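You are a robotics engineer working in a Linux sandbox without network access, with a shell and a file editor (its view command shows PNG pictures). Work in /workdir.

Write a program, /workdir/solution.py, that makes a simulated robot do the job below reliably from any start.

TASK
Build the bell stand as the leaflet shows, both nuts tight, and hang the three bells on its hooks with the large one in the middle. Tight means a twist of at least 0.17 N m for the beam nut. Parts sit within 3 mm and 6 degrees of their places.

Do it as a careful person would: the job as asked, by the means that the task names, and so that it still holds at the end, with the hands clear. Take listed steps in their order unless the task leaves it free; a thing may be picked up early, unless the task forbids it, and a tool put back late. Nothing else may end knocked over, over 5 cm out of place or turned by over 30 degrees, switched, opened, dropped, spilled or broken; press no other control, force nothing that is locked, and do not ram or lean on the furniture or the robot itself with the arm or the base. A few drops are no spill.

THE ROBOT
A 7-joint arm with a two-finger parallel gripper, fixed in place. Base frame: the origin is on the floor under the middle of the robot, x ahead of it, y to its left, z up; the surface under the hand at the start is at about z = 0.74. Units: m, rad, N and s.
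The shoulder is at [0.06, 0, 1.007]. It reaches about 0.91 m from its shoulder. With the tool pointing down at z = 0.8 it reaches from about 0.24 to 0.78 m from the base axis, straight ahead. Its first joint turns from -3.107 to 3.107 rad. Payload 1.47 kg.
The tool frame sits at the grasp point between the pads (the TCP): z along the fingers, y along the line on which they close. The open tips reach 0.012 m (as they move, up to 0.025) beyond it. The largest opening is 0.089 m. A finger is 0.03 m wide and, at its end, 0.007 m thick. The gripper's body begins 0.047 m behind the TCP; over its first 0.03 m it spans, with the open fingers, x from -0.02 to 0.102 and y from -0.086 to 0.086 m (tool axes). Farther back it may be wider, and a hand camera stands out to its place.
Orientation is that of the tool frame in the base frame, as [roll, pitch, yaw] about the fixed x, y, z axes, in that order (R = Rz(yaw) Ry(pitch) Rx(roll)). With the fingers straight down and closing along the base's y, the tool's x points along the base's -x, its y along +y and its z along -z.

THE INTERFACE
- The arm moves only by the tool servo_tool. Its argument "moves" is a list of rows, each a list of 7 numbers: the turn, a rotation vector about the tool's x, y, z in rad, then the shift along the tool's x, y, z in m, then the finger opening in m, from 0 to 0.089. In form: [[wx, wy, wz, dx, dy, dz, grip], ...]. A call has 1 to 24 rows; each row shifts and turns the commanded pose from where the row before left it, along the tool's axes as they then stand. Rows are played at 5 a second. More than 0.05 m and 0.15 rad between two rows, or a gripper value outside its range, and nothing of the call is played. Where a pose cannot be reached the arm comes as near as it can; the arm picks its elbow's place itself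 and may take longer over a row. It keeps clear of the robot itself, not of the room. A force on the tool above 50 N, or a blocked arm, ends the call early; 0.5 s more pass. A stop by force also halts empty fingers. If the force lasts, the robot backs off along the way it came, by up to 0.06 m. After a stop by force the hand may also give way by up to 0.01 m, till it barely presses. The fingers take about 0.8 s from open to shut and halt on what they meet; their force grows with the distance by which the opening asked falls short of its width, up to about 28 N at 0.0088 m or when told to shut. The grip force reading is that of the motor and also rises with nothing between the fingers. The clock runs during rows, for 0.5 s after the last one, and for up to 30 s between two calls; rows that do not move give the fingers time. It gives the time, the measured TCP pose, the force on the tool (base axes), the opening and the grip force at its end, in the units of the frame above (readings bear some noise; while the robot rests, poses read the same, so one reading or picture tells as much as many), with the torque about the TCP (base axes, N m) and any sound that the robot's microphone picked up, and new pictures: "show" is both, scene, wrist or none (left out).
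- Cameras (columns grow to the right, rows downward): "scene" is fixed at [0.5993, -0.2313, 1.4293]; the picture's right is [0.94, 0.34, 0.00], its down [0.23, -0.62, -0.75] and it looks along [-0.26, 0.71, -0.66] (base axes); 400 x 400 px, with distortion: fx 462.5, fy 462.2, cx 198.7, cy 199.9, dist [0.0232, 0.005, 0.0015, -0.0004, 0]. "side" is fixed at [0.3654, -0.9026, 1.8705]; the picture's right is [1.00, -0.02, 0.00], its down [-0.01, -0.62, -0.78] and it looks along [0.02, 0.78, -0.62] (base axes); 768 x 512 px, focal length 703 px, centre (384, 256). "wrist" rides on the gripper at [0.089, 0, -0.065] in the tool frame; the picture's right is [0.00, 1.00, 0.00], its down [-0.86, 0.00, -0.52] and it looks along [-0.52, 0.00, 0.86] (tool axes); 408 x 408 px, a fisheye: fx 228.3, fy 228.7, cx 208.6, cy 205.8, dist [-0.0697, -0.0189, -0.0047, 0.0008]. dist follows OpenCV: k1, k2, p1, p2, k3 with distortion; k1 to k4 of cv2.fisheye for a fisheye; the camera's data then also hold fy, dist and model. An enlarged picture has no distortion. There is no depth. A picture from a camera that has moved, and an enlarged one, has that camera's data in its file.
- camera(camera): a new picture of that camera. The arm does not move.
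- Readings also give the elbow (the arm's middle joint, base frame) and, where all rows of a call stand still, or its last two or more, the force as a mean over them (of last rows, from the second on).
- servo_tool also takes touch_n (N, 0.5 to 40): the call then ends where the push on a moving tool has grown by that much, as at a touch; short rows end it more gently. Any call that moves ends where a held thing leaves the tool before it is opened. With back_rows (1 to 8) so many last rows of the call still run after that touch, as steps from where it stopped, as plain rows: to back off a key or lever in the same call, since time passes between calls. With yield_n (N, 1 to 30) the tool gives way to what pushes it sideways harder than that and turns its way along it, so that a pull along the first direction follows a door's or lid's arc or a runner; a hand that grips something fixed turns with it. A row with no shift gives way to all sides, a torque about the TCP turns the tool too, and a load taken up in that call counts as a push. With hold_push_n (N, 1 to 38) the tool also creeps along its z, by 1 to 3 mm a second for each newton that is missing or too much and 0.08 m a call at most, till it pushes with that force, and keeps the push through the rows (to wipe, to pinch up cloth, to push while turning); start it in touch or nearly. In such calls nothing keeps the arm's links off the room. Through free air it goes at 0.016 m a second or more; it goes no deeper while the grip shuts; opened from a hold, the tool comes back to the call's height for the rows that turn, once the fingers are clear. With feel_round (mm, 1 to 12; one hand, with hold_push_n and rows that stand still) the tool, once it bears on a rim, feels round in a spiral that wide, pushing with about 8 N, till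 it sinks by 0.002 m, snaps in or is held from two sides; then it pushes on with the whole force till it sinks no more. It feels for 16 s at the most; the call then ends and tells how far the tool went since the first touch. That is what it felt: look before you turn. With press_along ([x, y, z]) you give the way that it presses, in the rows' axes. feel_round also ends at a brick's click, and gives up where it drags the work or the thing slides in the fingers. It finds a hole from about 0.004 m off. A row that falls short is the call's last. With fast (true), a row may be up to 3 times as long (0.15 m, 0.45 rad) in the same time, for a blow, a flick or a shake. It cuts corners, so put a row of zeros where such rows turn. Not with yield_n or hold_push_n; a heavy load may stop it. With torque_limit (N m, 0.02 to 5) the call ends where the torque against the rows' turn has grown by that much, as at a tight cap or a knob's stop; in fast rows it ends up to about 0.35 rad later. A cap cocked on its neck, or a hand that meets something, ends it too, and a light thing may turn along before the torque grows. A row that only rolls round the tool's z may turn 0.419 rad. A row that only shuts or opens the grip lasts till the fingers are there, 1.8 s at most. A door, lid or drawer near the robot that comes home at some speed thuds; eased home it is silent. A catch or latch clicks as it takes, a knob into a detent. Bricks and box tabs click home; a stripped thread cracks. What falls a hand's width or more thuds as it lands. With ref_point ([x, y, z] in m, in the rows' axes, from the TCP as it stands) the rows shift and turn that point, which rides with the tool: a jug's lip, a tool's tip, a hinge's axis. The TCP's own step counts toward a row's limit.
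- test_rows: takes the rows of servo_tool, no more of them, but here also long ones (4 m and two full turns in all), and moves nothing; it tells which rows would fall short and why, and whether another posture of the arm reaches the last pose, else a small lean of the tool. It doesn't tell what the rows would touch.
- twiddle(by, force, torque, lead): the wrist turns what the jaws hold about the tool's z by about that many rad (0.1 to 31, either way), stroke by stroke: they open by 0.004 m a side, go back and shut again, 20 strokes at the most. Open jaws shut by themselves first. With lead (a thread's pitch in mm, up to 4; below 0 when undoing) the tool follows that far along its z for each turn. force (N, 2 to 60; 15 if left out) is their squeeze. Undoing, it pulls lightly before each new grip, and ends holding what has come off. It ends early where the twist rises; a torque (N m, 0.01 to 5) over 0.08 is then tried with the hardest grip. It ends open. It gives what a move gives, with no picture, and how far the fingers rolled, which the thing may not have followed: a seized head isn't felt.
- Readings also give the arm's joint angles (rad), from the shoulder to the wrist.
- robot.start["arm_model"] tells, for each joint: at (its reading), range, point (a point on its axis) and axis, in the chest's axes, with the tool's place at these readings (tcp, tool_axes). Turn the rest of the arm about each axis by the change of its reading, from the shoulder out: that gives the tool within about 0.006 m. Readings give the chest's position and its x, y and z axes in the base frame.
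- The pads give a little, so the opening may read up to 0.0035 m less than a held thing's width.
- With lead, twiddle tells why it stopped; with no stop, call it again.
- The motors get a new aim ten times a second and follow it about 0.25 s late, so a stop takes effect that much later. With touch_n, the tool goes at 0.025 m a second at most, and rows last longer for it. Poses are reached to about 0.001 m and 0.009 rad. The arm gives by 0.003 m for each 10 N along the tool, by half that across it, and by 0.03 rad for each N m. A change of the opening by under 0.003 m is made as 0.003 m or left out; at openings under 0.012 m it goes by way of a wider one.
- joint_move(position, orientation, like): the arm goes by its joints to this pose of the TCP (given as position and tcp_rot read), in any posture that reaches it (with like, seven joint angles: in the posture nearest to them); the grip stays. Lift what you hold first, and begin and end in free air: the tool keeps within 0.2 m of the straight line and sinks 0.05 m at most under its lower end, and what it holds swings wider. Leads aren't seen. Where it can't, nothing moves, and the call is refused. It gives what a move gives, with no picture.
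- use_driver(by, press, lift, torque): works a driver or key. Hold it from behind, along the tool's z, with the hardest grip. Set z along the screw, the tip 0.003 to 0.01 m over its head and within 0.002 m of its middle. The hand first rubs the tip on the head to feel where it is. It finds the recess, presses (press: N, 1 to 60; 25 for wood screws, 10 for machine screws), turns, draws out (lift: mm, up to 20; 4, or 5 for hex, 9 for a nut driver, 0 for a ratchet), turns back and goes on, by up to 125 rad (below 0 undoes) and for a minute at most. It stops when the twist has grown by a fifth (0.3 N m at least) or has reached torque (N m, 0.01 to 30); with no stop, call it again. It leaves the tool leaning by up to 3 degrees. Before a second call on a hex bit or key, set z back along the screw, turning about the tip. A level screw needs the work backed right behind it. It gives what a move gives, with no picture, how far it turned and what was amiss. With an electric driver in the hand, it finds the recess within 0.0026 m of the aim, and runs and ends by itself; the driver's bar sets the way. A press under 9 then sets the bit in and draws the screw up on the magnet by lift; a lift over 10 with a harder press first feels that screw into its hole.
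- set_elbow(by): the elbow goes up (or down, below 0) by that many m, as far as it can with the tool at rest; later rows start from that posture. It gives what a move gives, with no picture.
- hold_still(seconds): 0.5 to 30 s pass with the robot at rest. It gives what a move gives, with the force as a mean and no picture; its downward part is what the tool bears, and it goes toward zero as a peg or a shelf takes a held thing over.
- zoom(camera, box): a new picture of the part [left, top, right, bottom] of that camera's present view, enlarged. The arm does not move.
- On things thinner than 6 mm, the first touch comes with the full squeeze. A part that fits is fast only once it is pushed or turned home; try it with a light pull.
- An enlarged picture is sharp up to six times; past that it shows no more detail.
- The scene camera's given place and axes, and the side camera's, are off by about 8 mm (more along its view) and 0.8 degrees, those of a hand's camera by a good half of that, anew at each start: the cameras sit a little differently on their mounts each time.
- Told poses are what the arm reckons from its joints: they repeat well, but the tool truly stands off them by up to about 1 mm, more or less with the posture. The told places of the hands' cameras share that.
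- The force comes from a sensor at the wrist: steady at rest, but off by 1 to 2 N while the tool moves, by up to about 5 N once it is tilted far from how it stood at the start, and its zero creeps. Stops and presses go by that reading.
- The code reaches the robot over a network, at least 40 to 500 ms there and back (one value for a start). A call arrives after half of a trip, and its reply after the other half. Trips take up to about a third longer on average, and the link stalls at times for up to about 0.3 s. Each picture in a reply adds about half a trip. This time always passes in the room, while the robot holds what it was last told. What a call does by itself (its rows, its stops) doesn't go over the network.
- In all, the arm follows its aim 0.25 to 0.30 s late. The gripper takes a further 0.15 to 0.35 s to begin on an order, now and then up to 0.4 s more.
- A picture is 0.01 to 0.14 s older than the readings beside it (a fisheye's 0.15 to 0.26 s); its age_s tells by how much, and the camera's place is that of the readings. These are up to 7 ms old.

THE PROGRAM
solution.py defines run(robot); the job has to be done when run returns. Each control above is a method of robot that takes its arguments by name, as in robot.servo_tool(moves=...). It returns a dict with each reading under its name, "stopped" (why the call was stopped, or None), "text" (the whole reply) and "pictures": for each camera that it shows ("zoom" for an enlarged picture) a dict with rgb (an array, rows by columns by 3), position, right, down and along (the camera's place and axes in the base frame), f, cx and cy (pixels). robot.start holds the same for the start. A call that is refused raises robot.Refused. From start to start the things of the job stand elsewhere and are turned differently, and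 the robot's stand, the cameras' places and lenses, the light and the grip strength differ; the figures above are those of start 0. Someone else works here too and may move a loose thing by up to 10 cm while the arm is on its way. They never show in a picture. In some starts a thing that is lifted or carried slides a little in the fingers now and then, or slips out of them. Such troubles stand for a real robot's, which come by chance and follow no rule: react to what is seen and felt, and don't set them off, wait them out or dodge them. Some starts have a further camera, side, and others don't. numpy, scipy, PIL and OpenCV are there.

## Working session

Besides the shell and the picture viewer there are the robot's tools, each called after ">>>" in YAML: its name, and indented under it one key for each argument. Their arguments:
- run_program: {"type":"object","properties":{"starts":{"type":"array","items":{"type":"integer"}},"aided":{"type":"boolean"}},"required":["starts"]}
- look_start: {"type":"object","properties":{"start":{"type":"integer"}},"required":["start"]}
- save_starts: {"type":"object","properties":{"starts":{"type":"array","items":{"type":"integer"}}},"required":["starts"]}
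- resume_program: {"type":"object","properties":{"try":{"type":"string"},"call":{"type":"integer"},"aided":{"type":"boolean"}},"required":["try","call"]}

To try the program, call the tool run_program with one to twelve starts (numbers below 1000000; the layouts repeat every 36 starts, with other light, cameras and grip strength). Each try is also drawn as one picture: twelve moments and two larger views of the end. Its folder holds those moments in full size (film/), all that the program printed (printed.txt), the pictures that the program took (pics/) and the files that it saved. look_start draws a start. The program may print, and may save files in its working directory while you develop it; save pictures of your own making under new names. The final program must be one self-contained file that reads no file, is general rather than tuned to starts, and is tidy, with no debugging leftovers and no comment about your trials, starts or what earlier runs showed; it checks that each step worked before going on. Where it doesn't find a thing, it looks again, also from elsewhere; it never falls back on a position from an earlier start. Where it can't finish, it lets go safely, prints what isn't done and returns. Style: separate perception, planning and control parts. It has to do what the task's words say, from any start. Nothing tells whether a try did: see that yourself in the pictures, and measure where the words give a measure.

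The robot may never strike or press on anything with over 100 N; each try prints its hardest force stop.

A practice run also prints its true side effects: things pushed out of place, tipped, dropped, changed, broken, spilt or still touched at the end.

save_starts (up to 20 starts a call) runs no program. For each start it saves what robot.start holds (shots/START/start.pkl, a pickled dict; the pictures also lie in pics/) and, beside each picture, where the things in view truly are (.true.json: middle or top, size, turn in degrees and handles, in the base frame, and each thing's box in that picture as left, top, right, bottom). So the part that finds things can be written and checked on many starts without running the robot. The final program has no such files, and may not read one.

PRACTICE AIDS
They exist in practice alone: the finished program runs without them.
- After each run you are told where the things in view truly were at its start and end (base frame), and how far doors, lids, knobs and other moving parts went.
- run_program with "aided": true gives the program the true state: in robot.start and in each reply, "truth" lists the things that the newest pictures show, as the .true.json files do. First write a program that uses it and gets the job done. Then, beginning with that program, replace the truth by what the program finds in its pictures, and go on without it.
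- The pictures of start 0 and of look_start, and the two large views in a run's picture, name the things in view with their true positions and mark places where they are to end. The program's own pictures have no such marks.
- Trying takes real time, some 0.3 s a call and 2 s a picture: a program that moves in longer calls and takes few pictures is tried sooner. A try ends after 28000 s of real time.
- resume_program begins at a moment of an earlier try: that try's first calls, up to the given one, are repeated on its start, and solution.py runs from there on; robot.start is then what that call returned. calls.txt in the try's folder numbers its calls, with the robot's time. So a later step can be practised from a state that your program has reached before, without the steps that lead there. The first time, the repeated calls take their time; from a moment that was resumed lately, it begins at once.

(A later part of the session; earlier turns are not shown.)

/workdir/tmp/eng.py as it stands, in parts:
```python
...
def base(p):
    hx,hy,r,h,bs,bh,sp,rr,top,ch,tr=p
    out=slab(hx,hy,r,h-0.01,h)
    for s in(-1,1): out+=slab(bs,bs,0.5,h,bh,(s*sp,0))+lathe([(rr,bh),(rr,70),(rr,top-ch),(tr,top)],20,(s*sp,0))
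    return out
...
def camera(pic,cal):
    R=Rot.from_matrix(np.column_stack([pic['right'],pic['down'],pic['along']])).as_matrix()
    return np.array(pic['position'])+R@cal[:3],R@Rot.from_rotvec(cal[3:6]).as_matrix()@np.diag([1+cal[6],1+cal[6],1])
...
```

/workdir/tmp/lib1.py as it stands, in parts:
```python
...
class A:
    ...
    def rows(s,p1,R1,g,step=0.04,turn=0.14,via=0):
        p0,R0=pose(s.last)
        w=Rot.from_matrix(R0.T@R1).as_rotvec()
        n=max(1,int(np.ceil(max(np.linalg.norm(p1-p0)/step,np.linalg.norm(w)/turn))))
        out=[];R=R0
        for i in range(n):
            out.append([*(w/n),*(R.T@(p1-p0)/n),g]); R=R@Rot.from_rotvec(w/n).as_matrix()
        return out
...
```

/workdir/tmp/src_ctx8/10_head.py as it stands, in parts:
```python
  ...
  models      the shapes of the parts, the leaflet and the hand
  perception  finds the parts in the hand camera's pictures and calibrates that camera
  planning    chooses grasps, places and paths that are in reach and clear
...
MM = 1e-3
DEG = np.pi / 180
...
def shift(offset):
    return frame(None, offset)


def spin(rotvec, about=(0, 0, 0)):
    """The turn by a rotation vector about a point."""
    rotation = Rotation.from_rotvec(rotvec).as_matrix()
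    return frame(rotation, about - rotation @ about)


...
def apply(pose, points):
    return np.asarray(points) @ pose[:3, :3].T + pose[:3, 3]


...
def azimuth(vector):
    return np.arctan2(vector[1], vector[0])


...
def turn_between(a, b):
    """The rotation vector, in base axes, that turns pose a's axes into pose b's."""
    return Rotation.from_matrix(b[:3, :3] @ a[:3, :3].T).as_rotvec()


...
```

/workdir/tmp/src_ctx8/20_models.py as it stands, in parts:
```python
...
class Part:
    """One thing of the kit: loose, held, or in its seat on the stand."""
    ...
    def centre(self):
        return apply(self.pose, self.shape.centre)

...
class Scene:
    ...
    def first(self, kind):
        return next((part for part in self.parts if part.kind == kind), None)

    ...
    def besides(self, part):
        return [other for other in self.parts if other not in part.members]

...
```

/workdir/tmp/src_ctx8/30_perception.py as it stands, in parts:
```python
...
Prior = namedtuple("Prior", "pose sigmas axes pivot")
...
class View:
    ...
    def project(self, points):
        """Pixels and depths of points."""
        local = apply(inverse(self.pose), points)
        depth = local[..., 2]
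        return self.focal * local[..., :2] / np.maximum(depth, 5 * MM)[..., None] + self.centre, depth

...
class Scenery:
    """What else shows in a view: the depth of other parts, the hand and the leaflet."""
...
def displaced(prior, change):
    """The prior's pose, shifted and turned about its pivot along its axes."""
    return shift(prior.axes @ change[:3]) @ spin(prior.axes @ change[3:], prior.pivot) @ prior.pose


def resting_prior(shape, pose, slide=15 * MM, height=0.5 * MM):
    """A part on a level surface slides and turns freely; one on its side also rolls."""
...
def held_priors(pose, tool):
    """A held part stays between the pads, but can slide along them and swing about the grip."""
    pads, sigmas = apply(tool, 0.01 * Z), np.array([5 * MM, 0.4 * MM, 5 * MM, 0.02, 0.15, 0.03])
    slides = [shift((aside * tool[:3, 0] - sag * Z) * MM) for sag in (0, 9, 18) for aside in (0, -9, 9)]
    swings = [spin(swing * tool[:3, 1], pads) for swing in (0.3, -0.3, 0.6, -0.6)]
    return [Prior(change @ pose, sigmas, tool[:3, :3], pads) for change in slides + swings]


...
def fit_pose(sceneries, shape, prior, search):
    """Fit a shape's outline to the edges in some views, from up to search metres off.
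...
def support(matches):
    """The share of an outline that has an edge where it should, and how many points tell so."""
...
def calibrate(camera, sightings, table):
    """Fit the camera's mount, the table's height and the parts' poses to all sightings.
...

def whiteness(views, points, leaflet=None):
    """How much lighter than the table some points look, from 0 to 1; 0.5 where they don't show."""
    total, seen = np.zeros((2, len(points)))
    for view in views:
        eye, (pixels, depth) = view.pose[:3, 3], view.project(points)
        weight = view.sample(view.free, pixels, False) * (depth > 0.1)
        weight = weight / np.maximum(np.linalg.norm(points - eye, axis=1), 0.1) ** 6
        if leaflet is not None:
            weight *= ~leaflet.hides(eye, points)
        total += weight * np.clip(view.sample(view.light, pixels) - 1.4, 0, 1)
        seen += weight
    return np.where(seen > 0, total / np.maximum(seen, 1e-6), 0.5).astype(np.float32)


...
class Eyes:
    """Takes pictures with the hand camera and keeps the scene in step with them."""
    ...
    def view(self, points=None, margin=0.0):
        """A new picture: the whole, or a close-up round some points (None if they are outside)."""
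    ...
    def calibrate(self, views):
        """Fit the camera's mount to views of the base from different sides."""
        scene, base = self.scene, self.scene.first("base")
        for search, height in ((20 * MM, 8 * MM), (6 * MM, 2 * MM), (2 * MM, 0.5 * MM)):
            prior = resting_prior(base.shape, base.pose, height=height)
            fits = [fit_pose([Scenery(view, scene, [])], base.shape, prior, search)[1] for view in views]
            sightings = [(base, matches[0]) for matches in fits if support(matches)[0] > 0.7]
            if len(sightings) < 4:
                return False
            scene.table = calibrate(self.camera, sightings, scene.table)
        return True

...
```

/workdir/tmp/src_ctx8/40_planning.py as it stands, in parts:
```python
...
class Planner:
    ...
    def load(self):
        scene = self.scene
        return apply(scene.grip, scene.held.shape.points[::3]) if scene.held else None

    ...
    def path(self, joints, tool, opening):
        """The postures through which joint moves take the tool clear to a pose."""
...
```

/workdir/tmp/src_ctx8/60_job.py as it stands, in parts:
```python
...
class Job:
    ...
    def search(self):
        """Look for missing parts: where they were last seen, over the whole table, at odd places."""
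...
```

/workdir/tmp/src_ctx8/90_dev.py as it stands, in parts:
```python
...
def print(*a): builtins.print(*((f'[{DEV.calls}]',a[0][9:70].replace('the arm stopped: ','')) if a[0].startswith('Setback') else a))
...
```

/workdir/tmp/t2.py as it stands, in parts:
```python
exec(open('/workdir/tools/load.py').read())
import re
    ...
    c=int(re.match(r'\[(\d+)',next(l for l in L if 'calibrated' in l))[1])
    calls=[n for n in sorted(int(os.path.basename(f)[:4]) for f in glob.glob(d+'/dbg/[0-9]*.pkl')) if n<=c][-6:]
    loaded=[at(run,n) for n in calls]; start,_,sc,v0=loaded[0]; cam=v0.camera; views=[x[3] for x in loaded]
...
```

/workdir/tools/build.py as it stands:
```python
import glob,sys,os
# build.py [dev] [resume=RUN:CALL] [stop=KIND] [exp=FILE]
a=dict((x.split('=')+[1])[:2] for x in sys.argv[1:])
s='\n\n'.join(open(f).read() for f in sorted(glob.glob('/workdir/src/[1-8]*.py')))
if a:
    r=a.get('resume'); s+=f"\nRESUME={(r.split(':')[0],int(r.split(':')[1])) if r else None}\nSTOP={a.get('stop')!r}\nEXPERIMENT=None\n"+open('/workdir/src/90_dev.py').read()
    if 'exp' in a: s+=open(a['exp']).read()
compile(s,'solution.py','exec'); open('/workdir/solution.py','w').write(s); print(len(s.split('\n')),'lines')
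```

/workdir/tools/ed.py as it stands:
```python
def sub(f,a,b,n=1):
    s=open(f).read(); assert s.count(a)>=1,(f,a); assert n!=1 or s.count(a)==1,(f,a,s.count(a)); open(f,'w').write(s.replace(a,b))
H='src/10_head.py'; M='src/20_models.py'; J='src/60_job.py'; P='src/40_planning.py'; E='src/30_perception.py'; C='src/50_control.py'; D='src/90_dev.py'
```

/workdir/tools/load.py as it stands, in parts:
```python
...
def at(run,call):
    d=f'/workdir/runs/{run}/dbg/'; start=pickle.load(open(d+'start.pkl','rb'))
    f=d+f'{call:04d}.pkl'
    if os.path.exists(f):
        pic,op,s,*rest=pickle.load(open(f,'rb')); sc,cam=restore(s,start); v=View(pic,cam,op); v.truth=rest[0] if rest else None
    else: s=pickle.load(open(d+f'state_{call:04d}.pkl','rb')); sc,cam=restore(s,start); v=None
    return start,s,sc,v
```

```bash
cd /workdir; cat tools/lg.sh tools/ev.sh; bash tools/lg.sh 025_start14 250 285 330
```

```text
#!/bin/bash
# lg.sh RUN FROM TO [width] : log lines by call number
awk -v a=$2 -v b=$3 '{n=substr($1,2)+0; if(n>=a&&n<=b) print}' /workdir/runs/$1/log.txt | grep -v "hold_still  {'seconds': 0.5} .*q  $" | sed -E 's/ +/ /g; s/the force on the tool changed by as much as was asked.*/TOUCH/; s/, /,/g' | cut -c1-${4:-200}
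#!/bin/bash
# ev.sh RUN [FROM TO] [width]: main events only
awk -v a=${2:-0} -v b=${3:-99999} '{n=substr($1,2)+0; if(n>=a&&n<=b) print}' /workdir/runs/$1/log.txt | grep -E "PLAN|raise|EXAMINE|ONWARD|BUG|NUDGE|BAD|left the tool|REFUSED|thud" | sed -E 's/ +/ /g; s/, /,/g; s/\[([0-9]+) [0-9]+s\]/\1/; s/\[[0-9.,]{30,}\]//; s/ [0-9.]+s$//; s/ F \[.* q / /' | cut -c1-${4:-150}
[250 582s] servo_tool 3 [0.1828,0.4982,0.7701] F [0.05,1.02,-0.46] T [-0.09,0.02,0.02] w 0.0248 28.3 q 
[250 582s] STEP held ['second nut']
[251 584s] servo_tool 5 {'touch_n': 12.0} [0.1827,0.4976,0.7904] F [0.0,1.1,-1.2] T [-0.12,0.02,0.04] w 0.0248 28.2 q 
[253 585s] fit nut held [ 0.91 331.2 ] moved [-0.8 0.1 0.4] [-0.1 -0.9 0.2] [0.1771,0.5067,0.7714] yaw -55.2 tilt 93.0 ERR [0.1,-0.3,-0.6] true yaw -65.0 tilt 93
[253 585s] LOW [1,1,1,1,1,1,1,1,1,1,1,1,1,1,1,1,1,1,1,1,1,1,1,1,1,1,1,2] 0.3s
[254 591s] servo_tool 24 [0.1275,0.5426,0.7843] F [-0.7,0.3,-1.0] T [-0.02,-0.06,0.02] w 0.0248 28.1 q 
[255 593s] servo_tool 6 [0.1598,0.5168,0.7875] F [-1.3,0.4,-1.4] T [-0.04,-0.14,0.01] w 0.0248 27.7 q 
[257 594s] scan gone [] missing [] 0.1s
[258 594s] fit nut held [ 0.88 330.5 ] [0.88,0.88,0.89,0.89,0.88,0.89,0.89,0.89,0.89,0.44,0.89,0.88,0.93,0.85,0.94] moved [-0.3 0. 0.2] [ 0. -0.3 -0. ] [0.1769,0.5098,0.7762] yaw -23.6 tilt 0.2 ERR [-0.1,0.8,-0.8] true yaw 157.0 tilt 0
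[259 596s] servo_tool 1 [0.1594,0.517,0.783] F [-1.4,0.4,-1.1] T [-0.02,-0.11,0.01] w 0.0248 27.8 q 
[260 597s] servo_tool 4 {'touch_n': 3.0} [0.1596,0.517,0.7672] F [-1.0,0.3,-0.7] T [0.0,-0.05,0.01] w 0.0248 28.2 q 
[261 599s] servo_tool 3 [0.1596,0.5171,0.7672] F [-0.98,0.26,-0.36] T [0.0,-0.06,0.02] w 0.0393 0.1 q 
[262 602s] servo_tool 14 {'touch_n': 12.0} [0.1018,0.5415,0.7987] F [-0.7,0.2,-0.3] T [0.0,-0.07,0.0] w 0.0393 0.1 q 
[264 603s] fit nut [ 0.93 409.3 ] moved [-0.2 0.7 0.4] [ 0. 0. -0.] [0.1769,0.51,0.7567] yaw -23.7 tilt 0.0 ERR [-0.1,0.0,-0.3] true yaw 158.0 tilt 0
[264 603s] STEP ['second nut']
[264 603s] PLAN nut [0.177 0.51 0.757] 25 lean 0 -> second nut lean 0 cost 1.9 0.1s
[265 604s] joint_move [0.1022,0.5415,0.7988] F [-0.7,0.0,-0.6] T [-0.01,-0.11,0.01] w 0.0393 0.1 q [1.89,1.03,-0.09,1.22,-0.72,1.7,2.44] stops so far: 1 | stopped: the arm was blocked (arm near the robot's body); the commanded pose is now the measured one
[265 604s] raise the arm stopped: the arm was blocked (arm near the robot's body); the commanded pose is now the measured one
[266 606s] hold_still {'seconds': 0.5} [0.1022,0.5415,0.7988] F [-0.81,0.03,-0.44] T [-0.02,-0.12,0.0] w 0.0393 0.0 q stops so far: 1
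[266 606s] STEP ['second nut']
[266 606s] PLAN nut [0.177 0.51 0.757] 25 lean 0 -> second nut lean 0 cost 2.0 0.2s
[267 607s] joint_move [0.0113,0.5017,0.9693] F [-0.6,0.1,-0.4] T [0.0,-0.08,0.02] w 0.0393 0.0 q [1.89,0.42,-0.05,1.5,-0.36,1.62,2.42] stops so far: 1
[268 609s] joint_move [0.1771,0.5102,0.8373] F [-0.3,0.5,0.1] T [-0.06,-0.04,-0.02] w 0.0393 0.0 q [1.34,0.34,0.0,2.0,0.0,0.8,2.13] stops so far: 1
[269 610s] hold_still {'seconds': 0.5} [0.1764,0.5096,0.8373] F [-0.25,0.44,-0.08] T [-0.07,0.01,-0.02] w 0.0393 0.1 q stops so far: 1
[270 610s] scan gone [] missing [] 0.1s
[271 610s] fit nut [ 0.89 420.4 ] moved [ 0.5 -0. -0.1] [-0. -0. -0.] [0.1774,0.51,0.7566] yaw -23.7 tilt 0.0 ERR [0.4,-0.0,-0.4] true yaw 158.0 tilt 0
[272 612s] servo_tool 2 [0.1775,0.5101,0.8132] F [-0.4,0.0,0.0] T [0.01,-0.04,-0.02] w 0.0393 0.0 q stops so far: 1
[273 614s] servo_tool 10 {'touch_n': 4.0} [0.1774,0.5097,0.7673] F [-0.1,0.3,-0.1] T [-0.05,-0.01,-0.01] w 0.0393 0.0 q stops so far: 1
[274 616s] servo_tool 3 [0.1774,0.5097,0.7675] F [-0.25,0.41,0.03] T [-0.07,0.0,-0.01] w 0.0248 27.7 q stops so far: 1
[274 616s] STEP held ['second nut']
[275 618s] servo_tool 5 {'touch_n': 12.0} [0.1773,0.5097,0.788] F [-0.4,0.3,-0.5] T [-0.05,-0.06,-0.01] w 0.0248 27.4 q stops so far: 1
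[276 619s] hold_still {'seconds': 0.5} [0.1773,0.5096,0.7877] F [-0.41,0.35,-0.82] T [-0.03,-0.05,-0.01] w 0.0248 28.3 q stops so far: 1
[277 619s] fit nut held [ 1. 210.7] moved [-0.4 0.2 0.6] [0.1 0.3 0. ] [0.1776,0.5098,0.7768] yaw -23.6 tilt 0.4 ERR [0.6,-0.2,-0.2] true yaw 158.0 tilt 0
[277 619s] LOW [1,1,1,1,1,1,1,1,1,1,1,1,1,1,1,1,1,1,5,8,12,16,17,17,17,17,17] 0.3s
[278 625s] servo_tool 24 [0.2439,0.5781,0.8665] F [0.0,0.7,-0.9] T [-0.09,0.0,-0.02] w 0.0224 28.2 q stops so far: 1
[279 627s] servo_tool 9 [0.3064,0.5226,0.9357] F [-0.2,0.5,-1.0] T [-0.07,-0.02,-0.01] w 0.0224 28.0 q stops so far: 1
[280 628s] hold_still {'seconds': 0.5} [0.3074,0.5231,0.9354] F [-0.26,0.48,-1.07] T [-0.07,-0.05,-0.01] w 0.0224 27.7 q stops so far: 1
[281 628s] scan gone [] missing [] 0.1s
[282 628s] fit base [ 0.86 352.6 ] [0.86,0.87,0.86] moved [-0.3 -0.5 -0.1] [ 0. -0. -0.1] [0.3755,0.457,0.8121] yaw 136.1 tilt 0.0 ERR [-0.5,-0.0,-0.9] true yaw -44.0 tilt 0
[283 628s] fit nut held [ 0.7 246.8] [0.04,0.43,0.43,0.44,0.63,0.7,0.67,0.27,0.73,0.7,0.14,0.44,0.71,0.19,0.51] moved [-11.7 0.5 15.4] [ -0.6 -10.1 -0.1] [0.2989,0.5216,0.9089] yaw 31.5 tilt 10.0 ERR [0.9,-0.4,-1.1] true yaw -149.0 tilt 9
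[283 628s] ONWARD [0.224 0.597 0.739] cost 2.4 0.2s
[283 628s] LOW [17,17,16,15,14,11,9,7,3,1,1,1,2] 0.3s
[284 634s] servo_tool 18 [0.2271,0.5969,0.8041] F [-0.8,0.4,-1.1] T [-0.06,-0.11,-0.04] w 0.0224 27.5 q stops so far: 1
[285 635s] hold_still {'seconds': 0.5} [0.2271,0.597,0.8041] F [-0.56,0.36,-0.97] T [0.0,-0.08,-0.02] w 0.0224 28.0 q stops so far: 1
```

```bash
cd /workdir; grep -h calibrated runs/02[45]_*/log.txt | cut -c1-260; ls -d runs/02[45]_*
```

```text
[35 55s] calibrated True [-0.9  5.9  6.1  0.4  4.1 -2.9 -2. ] 0.7391198361638672 [0.3673, 0.4673, 0.812] yaw 47.3 tilt 0.1 ERR [0.3, 0.3, -1.0] true yaw -133.0 tilt 0 [0.98, 0.95, 0.97, 0.97, 0.96, 0.98]
[35 62s] calibrated True [-0.7 -2.5  2.2 -8.5 -1.9  5.6 -3. ] 0.7392720656041801 [0.5227, 0.1649, 0.8122] yaw 89.5 tilt 0.3 ERR [-1.3, -0.1, -0.8] true yaw 90.0 tilt 0 [0.99, 0.97, 1.0, 0.95, 0.99, 0.99]
[35 50s] calibrated True [ 0.6 -1.6 -1.3 -4.6 -9.1 -5.3  2.5] 0.7397270009465657 [0.4405, 0.2629, 0.8126] yaw 117.2 tilt 0.1 ERR [-0.5, -0.1, -0.4] true yaw -63.0 tilt 0 [0.91, 0.98, 0.99, 0.99, 0.91, 0.96]
[36 58s] calibrated True [-0.  -2.4 -2.3  5.3  0.4 -4.1  2.1] 0.7393472873745636 [0.3078, 0.4907, 0.8122] yaw 150.9 tilt 0.1 ERR [-0.2, -0.3, -0.8] true yaw -29.0 tilt 0 [1.0, 0.99, 1.0, 1.0, 0.93, 0.94]
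[38 62s] calibrated True [ 1.8  6.9  4.7 -1.6  4.2 -2.6  4.9] 0.7384087095955043 [0.2499, 0.4583, 0.8113] yaw 44.5 tilt 0.1 ERR [-0.1, 0.3, -1.7] true yaw 44.0 tilt 0 [1.0, 0.96, 0.97, 1.0, 0.98, 0.98]
[37 62s] calibrated True [-2.3 -2.6  2.8  2.4  4.  -5.2  3.9] 0.7395132963437072 [0.2892, 0.2663, 0.8124] yaw 110.1 tilt 0.1 ERR [0.2, -0.7, -0.6] true yaw -70.0 tilt 0 [0.98, 0.94, 0.99, 0.98, 0.94, 0.99]
[37 62s] calibrated True [ 1.9  2.  12.5 13.1  3.8 -5.2  1.3] 0.7398665810394995 [0.4257, 0.3021, 0.8128] yaw 92.0 tilt 0.1 ERR [-0.3, 0.1, -0.2] true yaw 92.0 tilt 0 [1.0, 0.96, 0.89, 0.95, 0.94, 0.99]
[36 65s] calibrated True [  4.5  -6.  -10.2  -4.7 -23.2  18.4  -5.8] 0.7392172833712222 [0.5143, 0.3261, 0.8121] yaw 95.8 tilt 0.3 ERR [0.3, 1.1, -0.9] true yaw 97.0 tilt 0 [0.95, 0.9, 0.81, 0.92, 0.87, 0.84]
[35 59s] calibrated True [-2.3  1.7 -1.2 -0.7  3.6  1.3  1.6] 0.740055547912849 [0.2391, 0.3247, 0.813] yaw 164.1 tilt 0.0 ERR [0.1, -0.3, -0.0] true yaw 164.0 tilt 0 [0.99, 0.98, 0.98, 0.98, 0.97, 1.0]
[35 49s] calibrated True [ 3.6 -3.   0.6  0.8 -8.2  2.2] 0.7393145120698663 [0.3758, 0.4573, 0.8122] yaw 136.3 tilt 0.0 ERR [-0.2, 1.3, -0.8] true yaw -44.0 tilt 0 [1.0, 0.88, 1.0, 1.0, 0.93, 0.97]
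[35 63s] calibrated True [ 4.2  2.  -5.  -3.8 -6.1  8. ] 0.7390739602536316 [0.2515, 0.3905, 0.812] yaw 8.9 tilt 0.0 ERR [0.5, -0.5, -1.0] true yaw -171.0 tilt 0 [0.99, 0.94, 0.98, 0.93, 0.99, 0.99]
[36 58s] calibrated True [ 2.9  3.2 -2.1 -4.8 -1.7 -0.5] 0.7390853921291374 [0.4592, 0.2717, 0.812] yaw 87.3 tilt 0.1 ERR [0.2, -0.3, -1.0] true yaw 87.0 tilt 0 [1.0, 0.97, 0.98, 1.0, 0.78, 0.96]
[36 62s] calibrated True [ 1.  -1.8 -1.  -0.6 -1.9  5.1] 0.7391703195156895 [0.3698, 0.4615, 0.8121] yaw 134.0 tilt 0.1 ERR [-0.2, -0.5, -0.9] true yaw -46.0 tilt 0 [1.0, 0.8, 0.96, 0.96, 0.91, 0.97]
[36 64s] calibrated True [  4.7  -5.3 -12.2  -3.1 -23.2  18.3] 0.7393336325590198 [0.5145, 0.326, 0.8122] yaw 95.9 tilt 0.3 ERR [0.5, 1.0, -0.8] true yaw 97.0 tilt 0 [0.96, 0.89, 0.69, 0.88, 0.65, 0.89]
[38 56s] calibrated True [ 0.4  0.4 11.3  5.7 -7.8  0.1] 0.7393934137862392 [0.4828, 0.4734, 0.8123] yaw 142.2 tilt 0.1 ERR [0.8, 0.4, -0.7] true yaw -38.0 tilt 0 [1.0, 0.86, 0.98, 1.0, 0.98, 0.99]
[35 56s] calibrated True [-3.8 -3.9 -1.7  1.6  3.7 -0.6] 0.7394046306630945 [0.4336, 0.0607, 0.8123] yaw 38.6 tilt 0.1 ERR [-0.4, 0.7, -0.7] true yaw 39.0 tilt 0 [0.98, 0.95, 0.97, 1.0, 0.98, 0.98]
runs/024_start11
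runs/024_start19
runs/024_start20
runs/024_start21
runs/024_start22
runs/024_start23
runs/024_start24
runs/024_start25
runs/024_start3
runs/025_start14
runs/025_start15
runs/025_start16
runs/025_start18
runs/025_start25
runs/025_start8
runs/025_start9
```

```bash
cd /workdir; export OPENBLAS_NUM_THREADS=1; cat tools/load.py; cat > tmp/t3.py <<'EOF'
exec(open('/workdir/tools/load.py').read())
import re
for run in sys.argv[1:]:
    d='/workdir/runs/'+run; L=open(d+'/log.txt').read().split('\n')
    c=int(re.match(r'\[(\d+)',next(l for l in L if 'calibrated' in l))[1])
    calls=[n for n in sorted(int(os.path.basename(f)[:4]) for f in glob.glob(d+'/dbg/[0-9]*.pkl')) if n<=c][-6:]
    loaded=[at(run,n) for n in calls]; start,_,sc,v0=loaded[0]; cam=v0.camera; views=[x[3] for x in loaded]
    for v in views: v.camera=cam
    eyes=Eyes.__new__(Eyes); eyes.scene,eyes.camera=sc,cam; b=sc.first('base')
    eyes.calibrate(views); print(run,(cam.error*1e3).round(1),round(sc.table,4),b.centre,azimuth(b.pose[:3,0])/DEG,b.tip/DEG)
    print({k:v for k,v in start['pictures']['wrist'].items() if k!='rgb'})
    for v in views:
        prior=Prior(b.pose,np.repeat([5*MM,0.03],3),np.eye(3),b.centre)
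        pose,m=fit_pose([Scenery(v,sc,[])],b.shape,prior,3*MM)
        print('  view',v.pose[:3,3].round(2),'f',round(v.focal),'c',v.centre.round(),'shift',((apply(pose,b.shape.centre)-b.centre)*1e3).round(1),'turn',(turn_between(b.pose,pose)/DEG).round(2),np.round(support(m),2), 'rms',np.sqrt(np.average(m[0].offsets**2,weights=m[0].weights)).round(2))
EOF
python3 tmp/t3.py 025_start25 025_start9
```

```text
import glob, pickle, sys, os, time, json
for f in sorted(glob.glob('/workdir/src/[1-8]*.py')): exec(compile(open(f).read(),f,'exec'))
np.set_printoptions(suppress=True,linewidth=200,precision=4)
def overlay(view,parts,colour=(0,255,0),im=None):
    if im is None: im=view.image[...,2::-1].clip(0,255).astype(np.uint8).copy()
    for p in parts:
        for u in outline(view,p.shape,p.pose)[1]: im[int(u[1]+.5),int(u[0]+.5)]=colour
    return im
def sheet(ims,cols,path='/workdir/tmp/a.png',size=None):
    if size: ims=[cv2.resize(i,(size,int(size*i.shape[0]/i.shape[1])),interpolation=cv2.INTER_AREA) for i in ims]
    h=max(i.shape[0] for i in ims); w=max(i.shape[1] for i in ims)
    ims=[np.pad(i,((0,h-i.shape[0]),(0,w-i.shape[1]),(0,0))) for i in ims]; ims+=[ims[0]*0]*(-len(ims)%cols)
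    cv2.imwrite(path,np.vstack([np.hstack(ims[i:i+cols]) for i in range(0,len(ims),cols)]))
def restore(s,start):
    sc=Scene(); cam=HandCamera(start)
    sc.parts=[Part(k,p) for k,p,_ in s['parts']]
    for p,x in zip(sc.parts,s['parts']): p.seat=Seat(*x[2]) if x[2] else None
    sc.held=None if s['held'] is None else sc.parts[s['held']]
    sc.grip,sc.table,sc.leaflet,sc.wall=s['grip'],s['table'],s['leaflet'],s['wall']
    if s['ground']: sc.ground=Solid.__new__(Solid); sc.ground.__dict__.update(s['ground'])
    cam.error,cam.tint=s['error'],s['tint']
    return sc,cam
def at(run,call):
    d=f'/workdir/runs/{run}/dbg/'; start=pickle.load(open(d+'start.pkl','rb'))
    f=d+f'{call:04d}.pkl'
    if os.path.exists(f):
        pic,op,s,*rest=pickle.load(open(f,'rb')); sc,cam=restore(s,start); v=View(pic,cam,op); v.truth=rest[0] if rest else None
    else: s=pickle.load(open(d+f'state_{call:04d}.pkl','rb')); sc,cam=restore(s,start); v=None
    return start,s,sc,v
025_start25 [  4.7  -5.3 -12.2  -3.1 -23.2  18.3] 0.7393 [0.5145 0.326  0.8182] 95.85015451280712 0.34766400143269116
{'position': array([0.2088, 0.3253, 1.1024]), 'right': array([-0.0045,  1.    ,  0.0023]), 'down': array([0.8568, 0.0027, 0.5156]), 'along': array([ 0.5156,  0.0043, -0.8568]), 'f': 228.3, 'cx': 208.6, 'cy': 205.8, 'fy': 228.7, 'dist': array([-0.0697, -0.0189, -0.0047,  0.0008]), 'model': 'fisheye', 'age_s': 0.177}
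  view [0.52 0.32 1.12] f 452 c [209. 303.] shift [ 0.4 -0.3 -0. ] turn [0.16 0.02 0.09] [  1. 255.] rms 0.24
  view [0.41 0.16 1.06] f 387 c [224. 294.] shift [ 0.5 -0.7  0.2] turn [-0.06 -0.26 -0.07] [  0.99 186.  ] rms 0.32
  view [0.46 0.41 1.1 ] f 378 c [213. 301.] shift [-1.2 -1.5 -0.7] turn [ 0.46 -0.43  0.29] [  0.99 210.  ] rms 0.37
  view [0.43 0.38 1.1 ] f 432 c [182. 294.] shift [-0.7 -0.   0.1] turn [-0.07 -0.17  0.08] [  0.94 197.7 ] rms 0.38
  view [0.68 0.22 1.06] f 420 c [176. 296.] shift [-0.1  1.   0.3] turn [ 0.06 -0.29  0.06] [  0.97 230.3 ] rms 0.42
  view [0.57 0.24 1.1 ] f 387 c [212. 299.] shift [0.4 0.9 1. ] turn [-0.47  0.08  0.27] [  0.89 217.  ] rms 0.51
025_start9 [-3.8 -3.9 -1.7  1.6  3.7 -0.6] 0.7394 [0.4336 0.0607 0.8183] 38.648012810978315 0.06271453120206068
{'position': array([0.2831, 0.1293, 1.1445]), 'right': array([-0.0005,  1.    ,  0.001 ]), 'down': array([ 0.856 , -0.0001,  0.517 ]), 'along': array([ 0.517 ,  0.0011, -0.856 ]), 'f': 228.3, 'cx': 208.6, 'cy': 205.8, 'fy': 228.7, 'dist': array([-0.0697, -0.0189, -0.0047,  0.0008]), 'model': 'fisheye', 'age_s': 0.171}
  view [0.53 0.06 1.11] f 408 c [223. 292.] shift [-0.3 -0.3 -0.2] turn [ 0.05 -0.13 -0.08] [  0.98 220.  ] rms 0.34
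  view [0.52 0.   1.1 ] f 391 c [201. 286.] shift [-0.1 -0.1 -0.2] turn [ 0.07 -0.08 -0.1 ] [  0.97 188.7 ] rms 0.42
  view [ 0.34 -0.1   1.06] f 373 c [188. 289.] shift [-0.  -0.   0.4] turn [-0.07 -0.02  0.01] [  0.98 190.3 ] rms 0.28
  view [0.44 0.16 1.11] f 421 c [230. 304.] shift [0.1 0.1 0.5] turn [ 0.06 -0.    0.04] [  1. 237.] rms 0.36
  view [0.34 0.22 1.06] f 405 c [204. 267.] shift [ 0.1 -0.2 -0.2] turn [ 0.09  0.09 -0.02] [  0.98 195.9 ] rms 0.36
  view [ 0.38 -0.03  1.11] f 389 c [213. 296.] shift [-0.1 -0.   0.3] turn [ 0.03 -0.    0.  ] [  1.  201.5] rms 0.32
```

```bash
cd /workdir; export OPENBLAS_NUM_THREADS=1; cat > tools/calvar.py <<'EOF'
exec(open('/workdir/tools/load.py').read())
import re
def make(ss,sr,mt=8*MM,mr=0.015):
    def calibrate(camera, sightings, table):
        part=sightings[0][0]
        prior = resting_prior(part.shape, shift((table - part.bottom) * Z) @ part.pose, 0.03, 0.3 * MM)
        sigmas = np.concatenate([[mt] * 3, [mr] * 3, [2 * MM], prior.sigmas]+[[ss]*3+[sr]*3]*len(sightings))
        def settle(scaled):
            values = scaled * sigmas
            camera.error = values[:6]
            part.pose = shift(values[6] * Z) @ displaced(prior, values[7:13])
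            return table + values[6]
        def misses(scaled):
            settle(scaled); rows = [scaled]
            for (_, match),sway in zip(sightings,(scaled*sigmas)[13:].reshape(-1,6)):
                pose=shift(sway[:3])@spin(sway[3:],match.view.tool[:3,3])@part.pose
                pixels, depth = match.view.project(apply(pose, match.points))
                miss = ((pixels - match.pixels) * match.normals).sum(1) * depth / match.view.focal
                weights = match.weights / (1 + match.offsets ** 2)
                rows.append(miss / (0.15 * MM) * np.sqrt(6 * weights / max(weights.sum(), 20)))
            return np.concatenate(rows)
        return settle(least_squares(misses, np.zeros(len(sigmas)), method="lm").x)
    return calibrate
VARS={'now':make(1e-6,1e-6),'a':make(.3*MM,1e-3),'b':make(.5*MM,1.5e-3,5*MM,.008),'c':make(.3*MM,1e-3,5*MM,.008)}
res={k:[] for k in VARS}
for d in sorted(sum((glob.glob('/workdir/runs/'+g) for g in sys.argv[1:]),[])):
    run=os.path.basename(d); L=open(d+'/log.txt').read().split('\n')
    c=int(re.match(r'\[(\d+)',next(l for l in L if 'calibrated' in l))[1])
    calls=[n for n in sorted(int(os.path.basename(f)[:4]) for f in glob.glob(d+'/dbg/[0-9]*.pkl')) if n<=c][-6:]
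    tests=[(int(re.match(r'\[(\d+)',l)[1]),m[1]) for l in L if (m:=re.search(r'fit (nut|pillar|beam) held  .*tilt ([\d.]+) ERR',l)) and float(m[2])<2][:8]
    rests=[(int(re.match(r'\[(\d+)',l)[1]),m[1],np.array(eval(m[2]))) for l in L if (m:=re.search(r'fit (pillar|small bell|large bell)   .*(\[[-\d., ]+\]) yaw .*tilt 0\.\d ERR',l))]
    rests=[r for r in rests if r[2][2]<.8][:6]
    far=[(int(re.match(r'\[(\d+)',l)[1]),m[1],np.array(eval(m[2]))) for l in L if (m:=re.search(r"identify .*\('(pillar|small bell|large bell)', '(\[[-\d., ]+\]) yaw",l))][:5]
    tv=[(at(run,n),k) for n,k in tests]; rv=[[(at(run,n),k,p) for n,k,p in g] for g in (rests,far)]; line=run[-11:]
    for name,calibrate in VARS.items():
        loaded=[at(run,n) for n in calls]; start,_,sc,v0=loaded[0]; cam=v0.camera; cam.error=np.zeros(6)
        views=[x[3] for x in loaded]
        for v in views: v.camera=cam
        eyes=Eyes.__new__(Eyes); eyes.scene,eyes.camera=sc,cam; eyes.calibrate(views); errs=[]
        for (st,s_,sc2,v),k in tv:
            v.camera=cam; p=sc2.held; p.pose=v.tool@sc2.grip; sc2.table=sc.table
            pose,m=fit_pose([Scenery(v,sc2,sc2.besides(p))],p.shape,held_priors(p.pose,v.tool)[0],4*MM)
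            cc=apply(pose,p.shape.centre); t=min((t['centre'] for t in v.truth),key=lambda t:np.linalg.norm(t-cc)); errs.append((cc-t)*1e3)
        e=np.array(errs); z=np.median(e[:,2])-(sc.table-.74)*1e3; xy=np.median(np.linalg.norm(e[:,:2],axis=1)); more=[]
        for g in rv:
            errs=[]
            for (st,s_,sc2,v),k,c0 in g:
                v.camera=cam; sc2.table=sc.table; p=Part(k,shift([*c0[:2],sc.table]))
                pose,m=fit_pose([Scenery(v,sc2,[])],p.shape,resting_prior(p.shape,p.pose),8*MM)
                cc=apply(pose,p.shape.centre); t=min((t['centre'] for t in v.truth),key=lambda t:np.linalg.norm(t-cc)); errs.append(np.linalg.norm((cc-t)[:2])*1e3)
            more.append(np.median(errs))
        res[name].append((z,xy,*more))
        line+=f' | {name} z{z:+.1f} xy{xy:.1f} r{more[0]:.1f} f{more[1]:.1f}'
        if '25' in run[-2:]: print(name,(cam.error*1e3).round(1))
    print(line,flush=True)
for k,r in res.items(): r=np.array(r); print(k,'z mean %.2f sd %.2f xy %.2f rest %.2f far %.2f'%(r[:,0].mean(),r[:,0].std(),*r[:,1:].mean(0)))
EOF
timeout 550 python3 tools/calvar.py '025_*' 2>&1 | tail -20
```

```text
025_start14 | now z+0.3 xy0.7 r0.6 f2.5 | a z+0.3 xy0.6 r0.6 f1.9 | b z+0.3 xy0.6 r0.6 f1.7 | c z+0.3 xy0.6 r0.6 f1.7
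025_start15 | now z+0.3 xy0.5 r0.9 f2.2 | a z+0.3 xy0.5 r0.8 f1.7 | b z+0.3 xy0.5 r0.8 f1.6 | c z+0.3 xy0.5 r0.8 f1.6
025_start16 | now z-0.6 xy0.7 r0.8 f0.5 | a z-0.8 xy0.7 r0.7 f0.5 | b z-0.7 xy0.6 r0.7 f0.6 | c z-0.7 xy0.6 r0.7 f0.5
025_start18 | now z-0.8 xy0.8 r0.7 f1.6 | a z-0.9 xy0.8 r0.6 f0.7 | b z-0.9 xy0.8 r0.7 f0.5 | c z-0.9 xy0.8 r0.7 f0.4
now [  4.7  -5.3 -12.2  -3.1 -23.2  18.3]
a [  2.6  -5.  -12.6  -2.9 -15.7   9.3]
b [  2.4  -4.9 -12.6  -2.7 -14.8   8. ]
c [  2.5  -5.  -12.6  -2.9 -15.2   8.4]
025_start25 | now z-0.4 xy0.6 r0.3 f4.7 | a z-0.3 xy0.6 r0.8 f2.5 | b z-0.3 xy0.6 r0.9 f1.8 | c z-0.3 xy0.6 r0.8 f2.1
025_start8 | now z-1.2 xy0.6 r0.6 f1.9 | a z-1.2 xy0.5 r0.6 f1.9 | b z-1.3 xy0.5 r0.6 f1.7 | c z-1.3 xy0.5 r0.7 f1.8
025_start9 | now z-0.3 xy1.0 r0.8 f0.9 | a z-0.4 xy0.9 r0.7 f0.7 | b z-0.4 xy0.9 r0.7 f0.7 | c z-0.4 xy0.9 r0.7 f0.7
now z mean -0.38 sd 0.51 xy 0.70 rest 0.68 far 2.05
a z mean -0.43 sd 0.54 xy 0.64 rest 0.71 far 1.42
b z mean -0.45 sd 0.55 xy 0.64 rest 0.71 far 1.21
c z mean -0.43 sd 0.54 xy 0.65 rest 0.71 far 1.26
```

```bash
cd /workdir; export OPENBLAS_NUM_THREADS=1; sed -i "s/^VARS=.*/VARS={'now':make(1e-6,1e-6),'b':make(.5*MM,1.5e-3,6*MM,.008),'d':make(.4*MM,1.5e-3,6*MM,.01)}/" tools/calvar.py; timeout 570 python3 tools/calvar.py '024_*' 2>&1 | tail -20
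```

```text
024_start11 | now z-0.3 xy0.7 r0.5 f1.0 | b z-0.2 xy0.6 r0.6 f1.1 | d z-0.2 xy0.6 r0.6 f1.0
024_start19 | now z+0.6 xy0.3 r0.7 f2.2 | b z+0.6 xy0.6 r1.0 f2.1 | d z+0.6 xy0.6 r1.0 f2.1
024_start20 | now z+0.5 xy0.5 r0.4 f0.6 | b z+0.5 xy0.6 r0.4 f1.1 | d z+0.5 xy0.6 r0.4 f1.0
024_start21 | now z-0.3 xy0.8 r0.6 f0.7 | b z-0.5 xy0.6 r0.6 f1.1 | d z-0.5 xy0.7 r0.6 f1.1
024_start22 | now z-0.1 xy0.5 r0.5 f2.3 | b z-0.3 xy0.4 r0.7 f2.4 | d z-0.3 xy0.4 r0.7 f2.3
024_start23 | now z-0.7 xy0.8 r0.6 f3.3 | b z-0.9 xy0.5 r0.4 f0.9 | d z-0.9 xy0.5 r0.4 f0.8
024_start24 | now z+0.6 xy1.0 r0.5 f0.9 | b z+0.4 xy0.9 r0.4 f1.1 | d z+0.4 xy0.9 r0.4 f1.0
now [  4.7  -5.6 -12.   -3.6 -23.7  19.1]
b [  2.3  -5.1 -12.4  -2.8 -15.    8. ]
d [  2.4  -5.1 -12.4  -2.7 -15.1   7.7]
024_start25 | now z-0.3 xy0.8 r0.8 f5.2 | b z-0.1 xy0.8 r1.0 f2.2 | d z-0.1 xy0.8 r1.0 f2.1
024_start3 | now z+0.1 xy0.5 r0.6 f0.6 | b z-0.1 xy0.5 r0.6 f0.5 | d z-0.1 xy0.5 r0.6 f0.5
now z mean -0.00 sd 0.43 xy 0.66 rest 0.57 far 1.86
b z mean -0.07 sd 0.46 xy 0.61 rest 0.63 far 1.37
d z mean -0.07 sd 0.46 xy 0.61 rest 0.63 far 1.33
```

```bash
cd /workdir; export OPENBLAS_NUM_THREADS=1; cat > tmp/e1.py <<'EOF'
exec(open('tools/ed.py').read())
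s=open(E).read()
a=s.index('def calibrate(camera'); b=s.index('def whiteness')
s=s[:a]+'''def calibrate(camera, base, matches, table):
    """Fit the camera's mount, the base's pose and the table's height to the base's edges in some views.

    In each view the arm may stand a little off its told pose. Returns the table's height; the rest
    is set in place.
    """
    prior = resting_prior(base.shape, shift((table - base.bottom) * Z) @ base.pose, 0.03, 0.3 * MM)
    sigmas = np.concatenate([np.repeat([6 * MM, 0.01], 3), [2 * MM], prior.sigmas,
                             *[np.repeat([0.4 * MM, 0.0015], 3)] * len(matches)])

    def settle(values):
        camera.error = values[:6]
        base.pose = shift(values[6] * Z) @ displaced(prior, values[7:13])
        return table + values[6]

    def misses(scaled):
        values, rows = scaled * sigmas, [scaled]
        settle(values)
        for match, sway in zip(matches, values[13:].reshape(-1, 6)):
            pose = shift(sway[:3]) @ spin(sway[3:], match.view.tool[:3, 3]) @ base.pose
            pixels, depth = match.view.project(apply(pose, match.points))
            miss = ((pixels - match.pixels) * match.normals).sum(1) * depth / match.view.focal
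            weights = match.weights / (1 + match.offsets ** 2)
            rows.append(miss / (0.15 * MM) * np.sqrt(6 * weights / max(weights.sum(), 20)))
        return np.concatenate(rows)

    return settle(least_squares(misses, np.zeros(len(sigmas)), method="lm").x * sigmas)


'''+s[b:]
open(E,'w').write(s)
sub(E,'''            sightings = [(base, matches[0]) for matches in fits if support(matches)[0] > 0.7]
            if len(sightings) < 4:
                return False
            scene.table = calibrate(self.camera, sightings, scene.table)''','''            good = [matches[0] for matches in fits if support(matches)[0] > 0.7]
            if len(good) < 4:
                return False
            scene.table = calibrate(self.camera, base, good, scene.table)''')
EOF
python3 tmp/e1.py; python3 tmp/t3.py 025_start25 | cut -c1-200 | grep -v position; python3 tools/build.py dev
```

```text
025_start25 [  2.4  -4.9 -12.7  -2.8 -14.8   7.6] 0.7399 [0.5142 0.3258 0.8188] 96.66083878332344 0.14802717763343837
  view [0.52 0.32 1.12] f 452 c [209. 303.] shift [ 0.3 -0.2 -0.1] turn [-0.   -0.04 -0.04] [  1. 255.] rms 0.23
  view [0.41 0.15 1.06] f 387 c [224. 294.] shift [ 0.6 -0.6  0.1] turn [-0.1  -0.06 -0.11] [  0.99 186.  ] rms 0.32
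  view [0.46 0.41 1.1 ] f 378 c [213. 301.] shift [-0.8 -0.9 -0.9] turn [0.18 0.31 0.02] [  0.98 210.  ] rms 0.38
  view [0.42 0.37 1.1 ] f 432 c [182. 294.] shift [-0.5  0.   0. ] turn [0.08 0.02 0.03] [  0.94 197.7 ] rms 0.38
  view [0.68 0.22 1.06] f 420 c [176. 296.] shift [0.1 1.1 0.3] turn [ 0.11 -0.08  0.03] [  0.97 230.3 ] rms 0.42
  view [0.56 0.23 1.1 ] f 387 c [212. 299.] shift [0.4 0.6 1. ] turn [-0.21 -0.14 -0.  ] [  0.91 216.  ] rms 0.47
2688 lines
```

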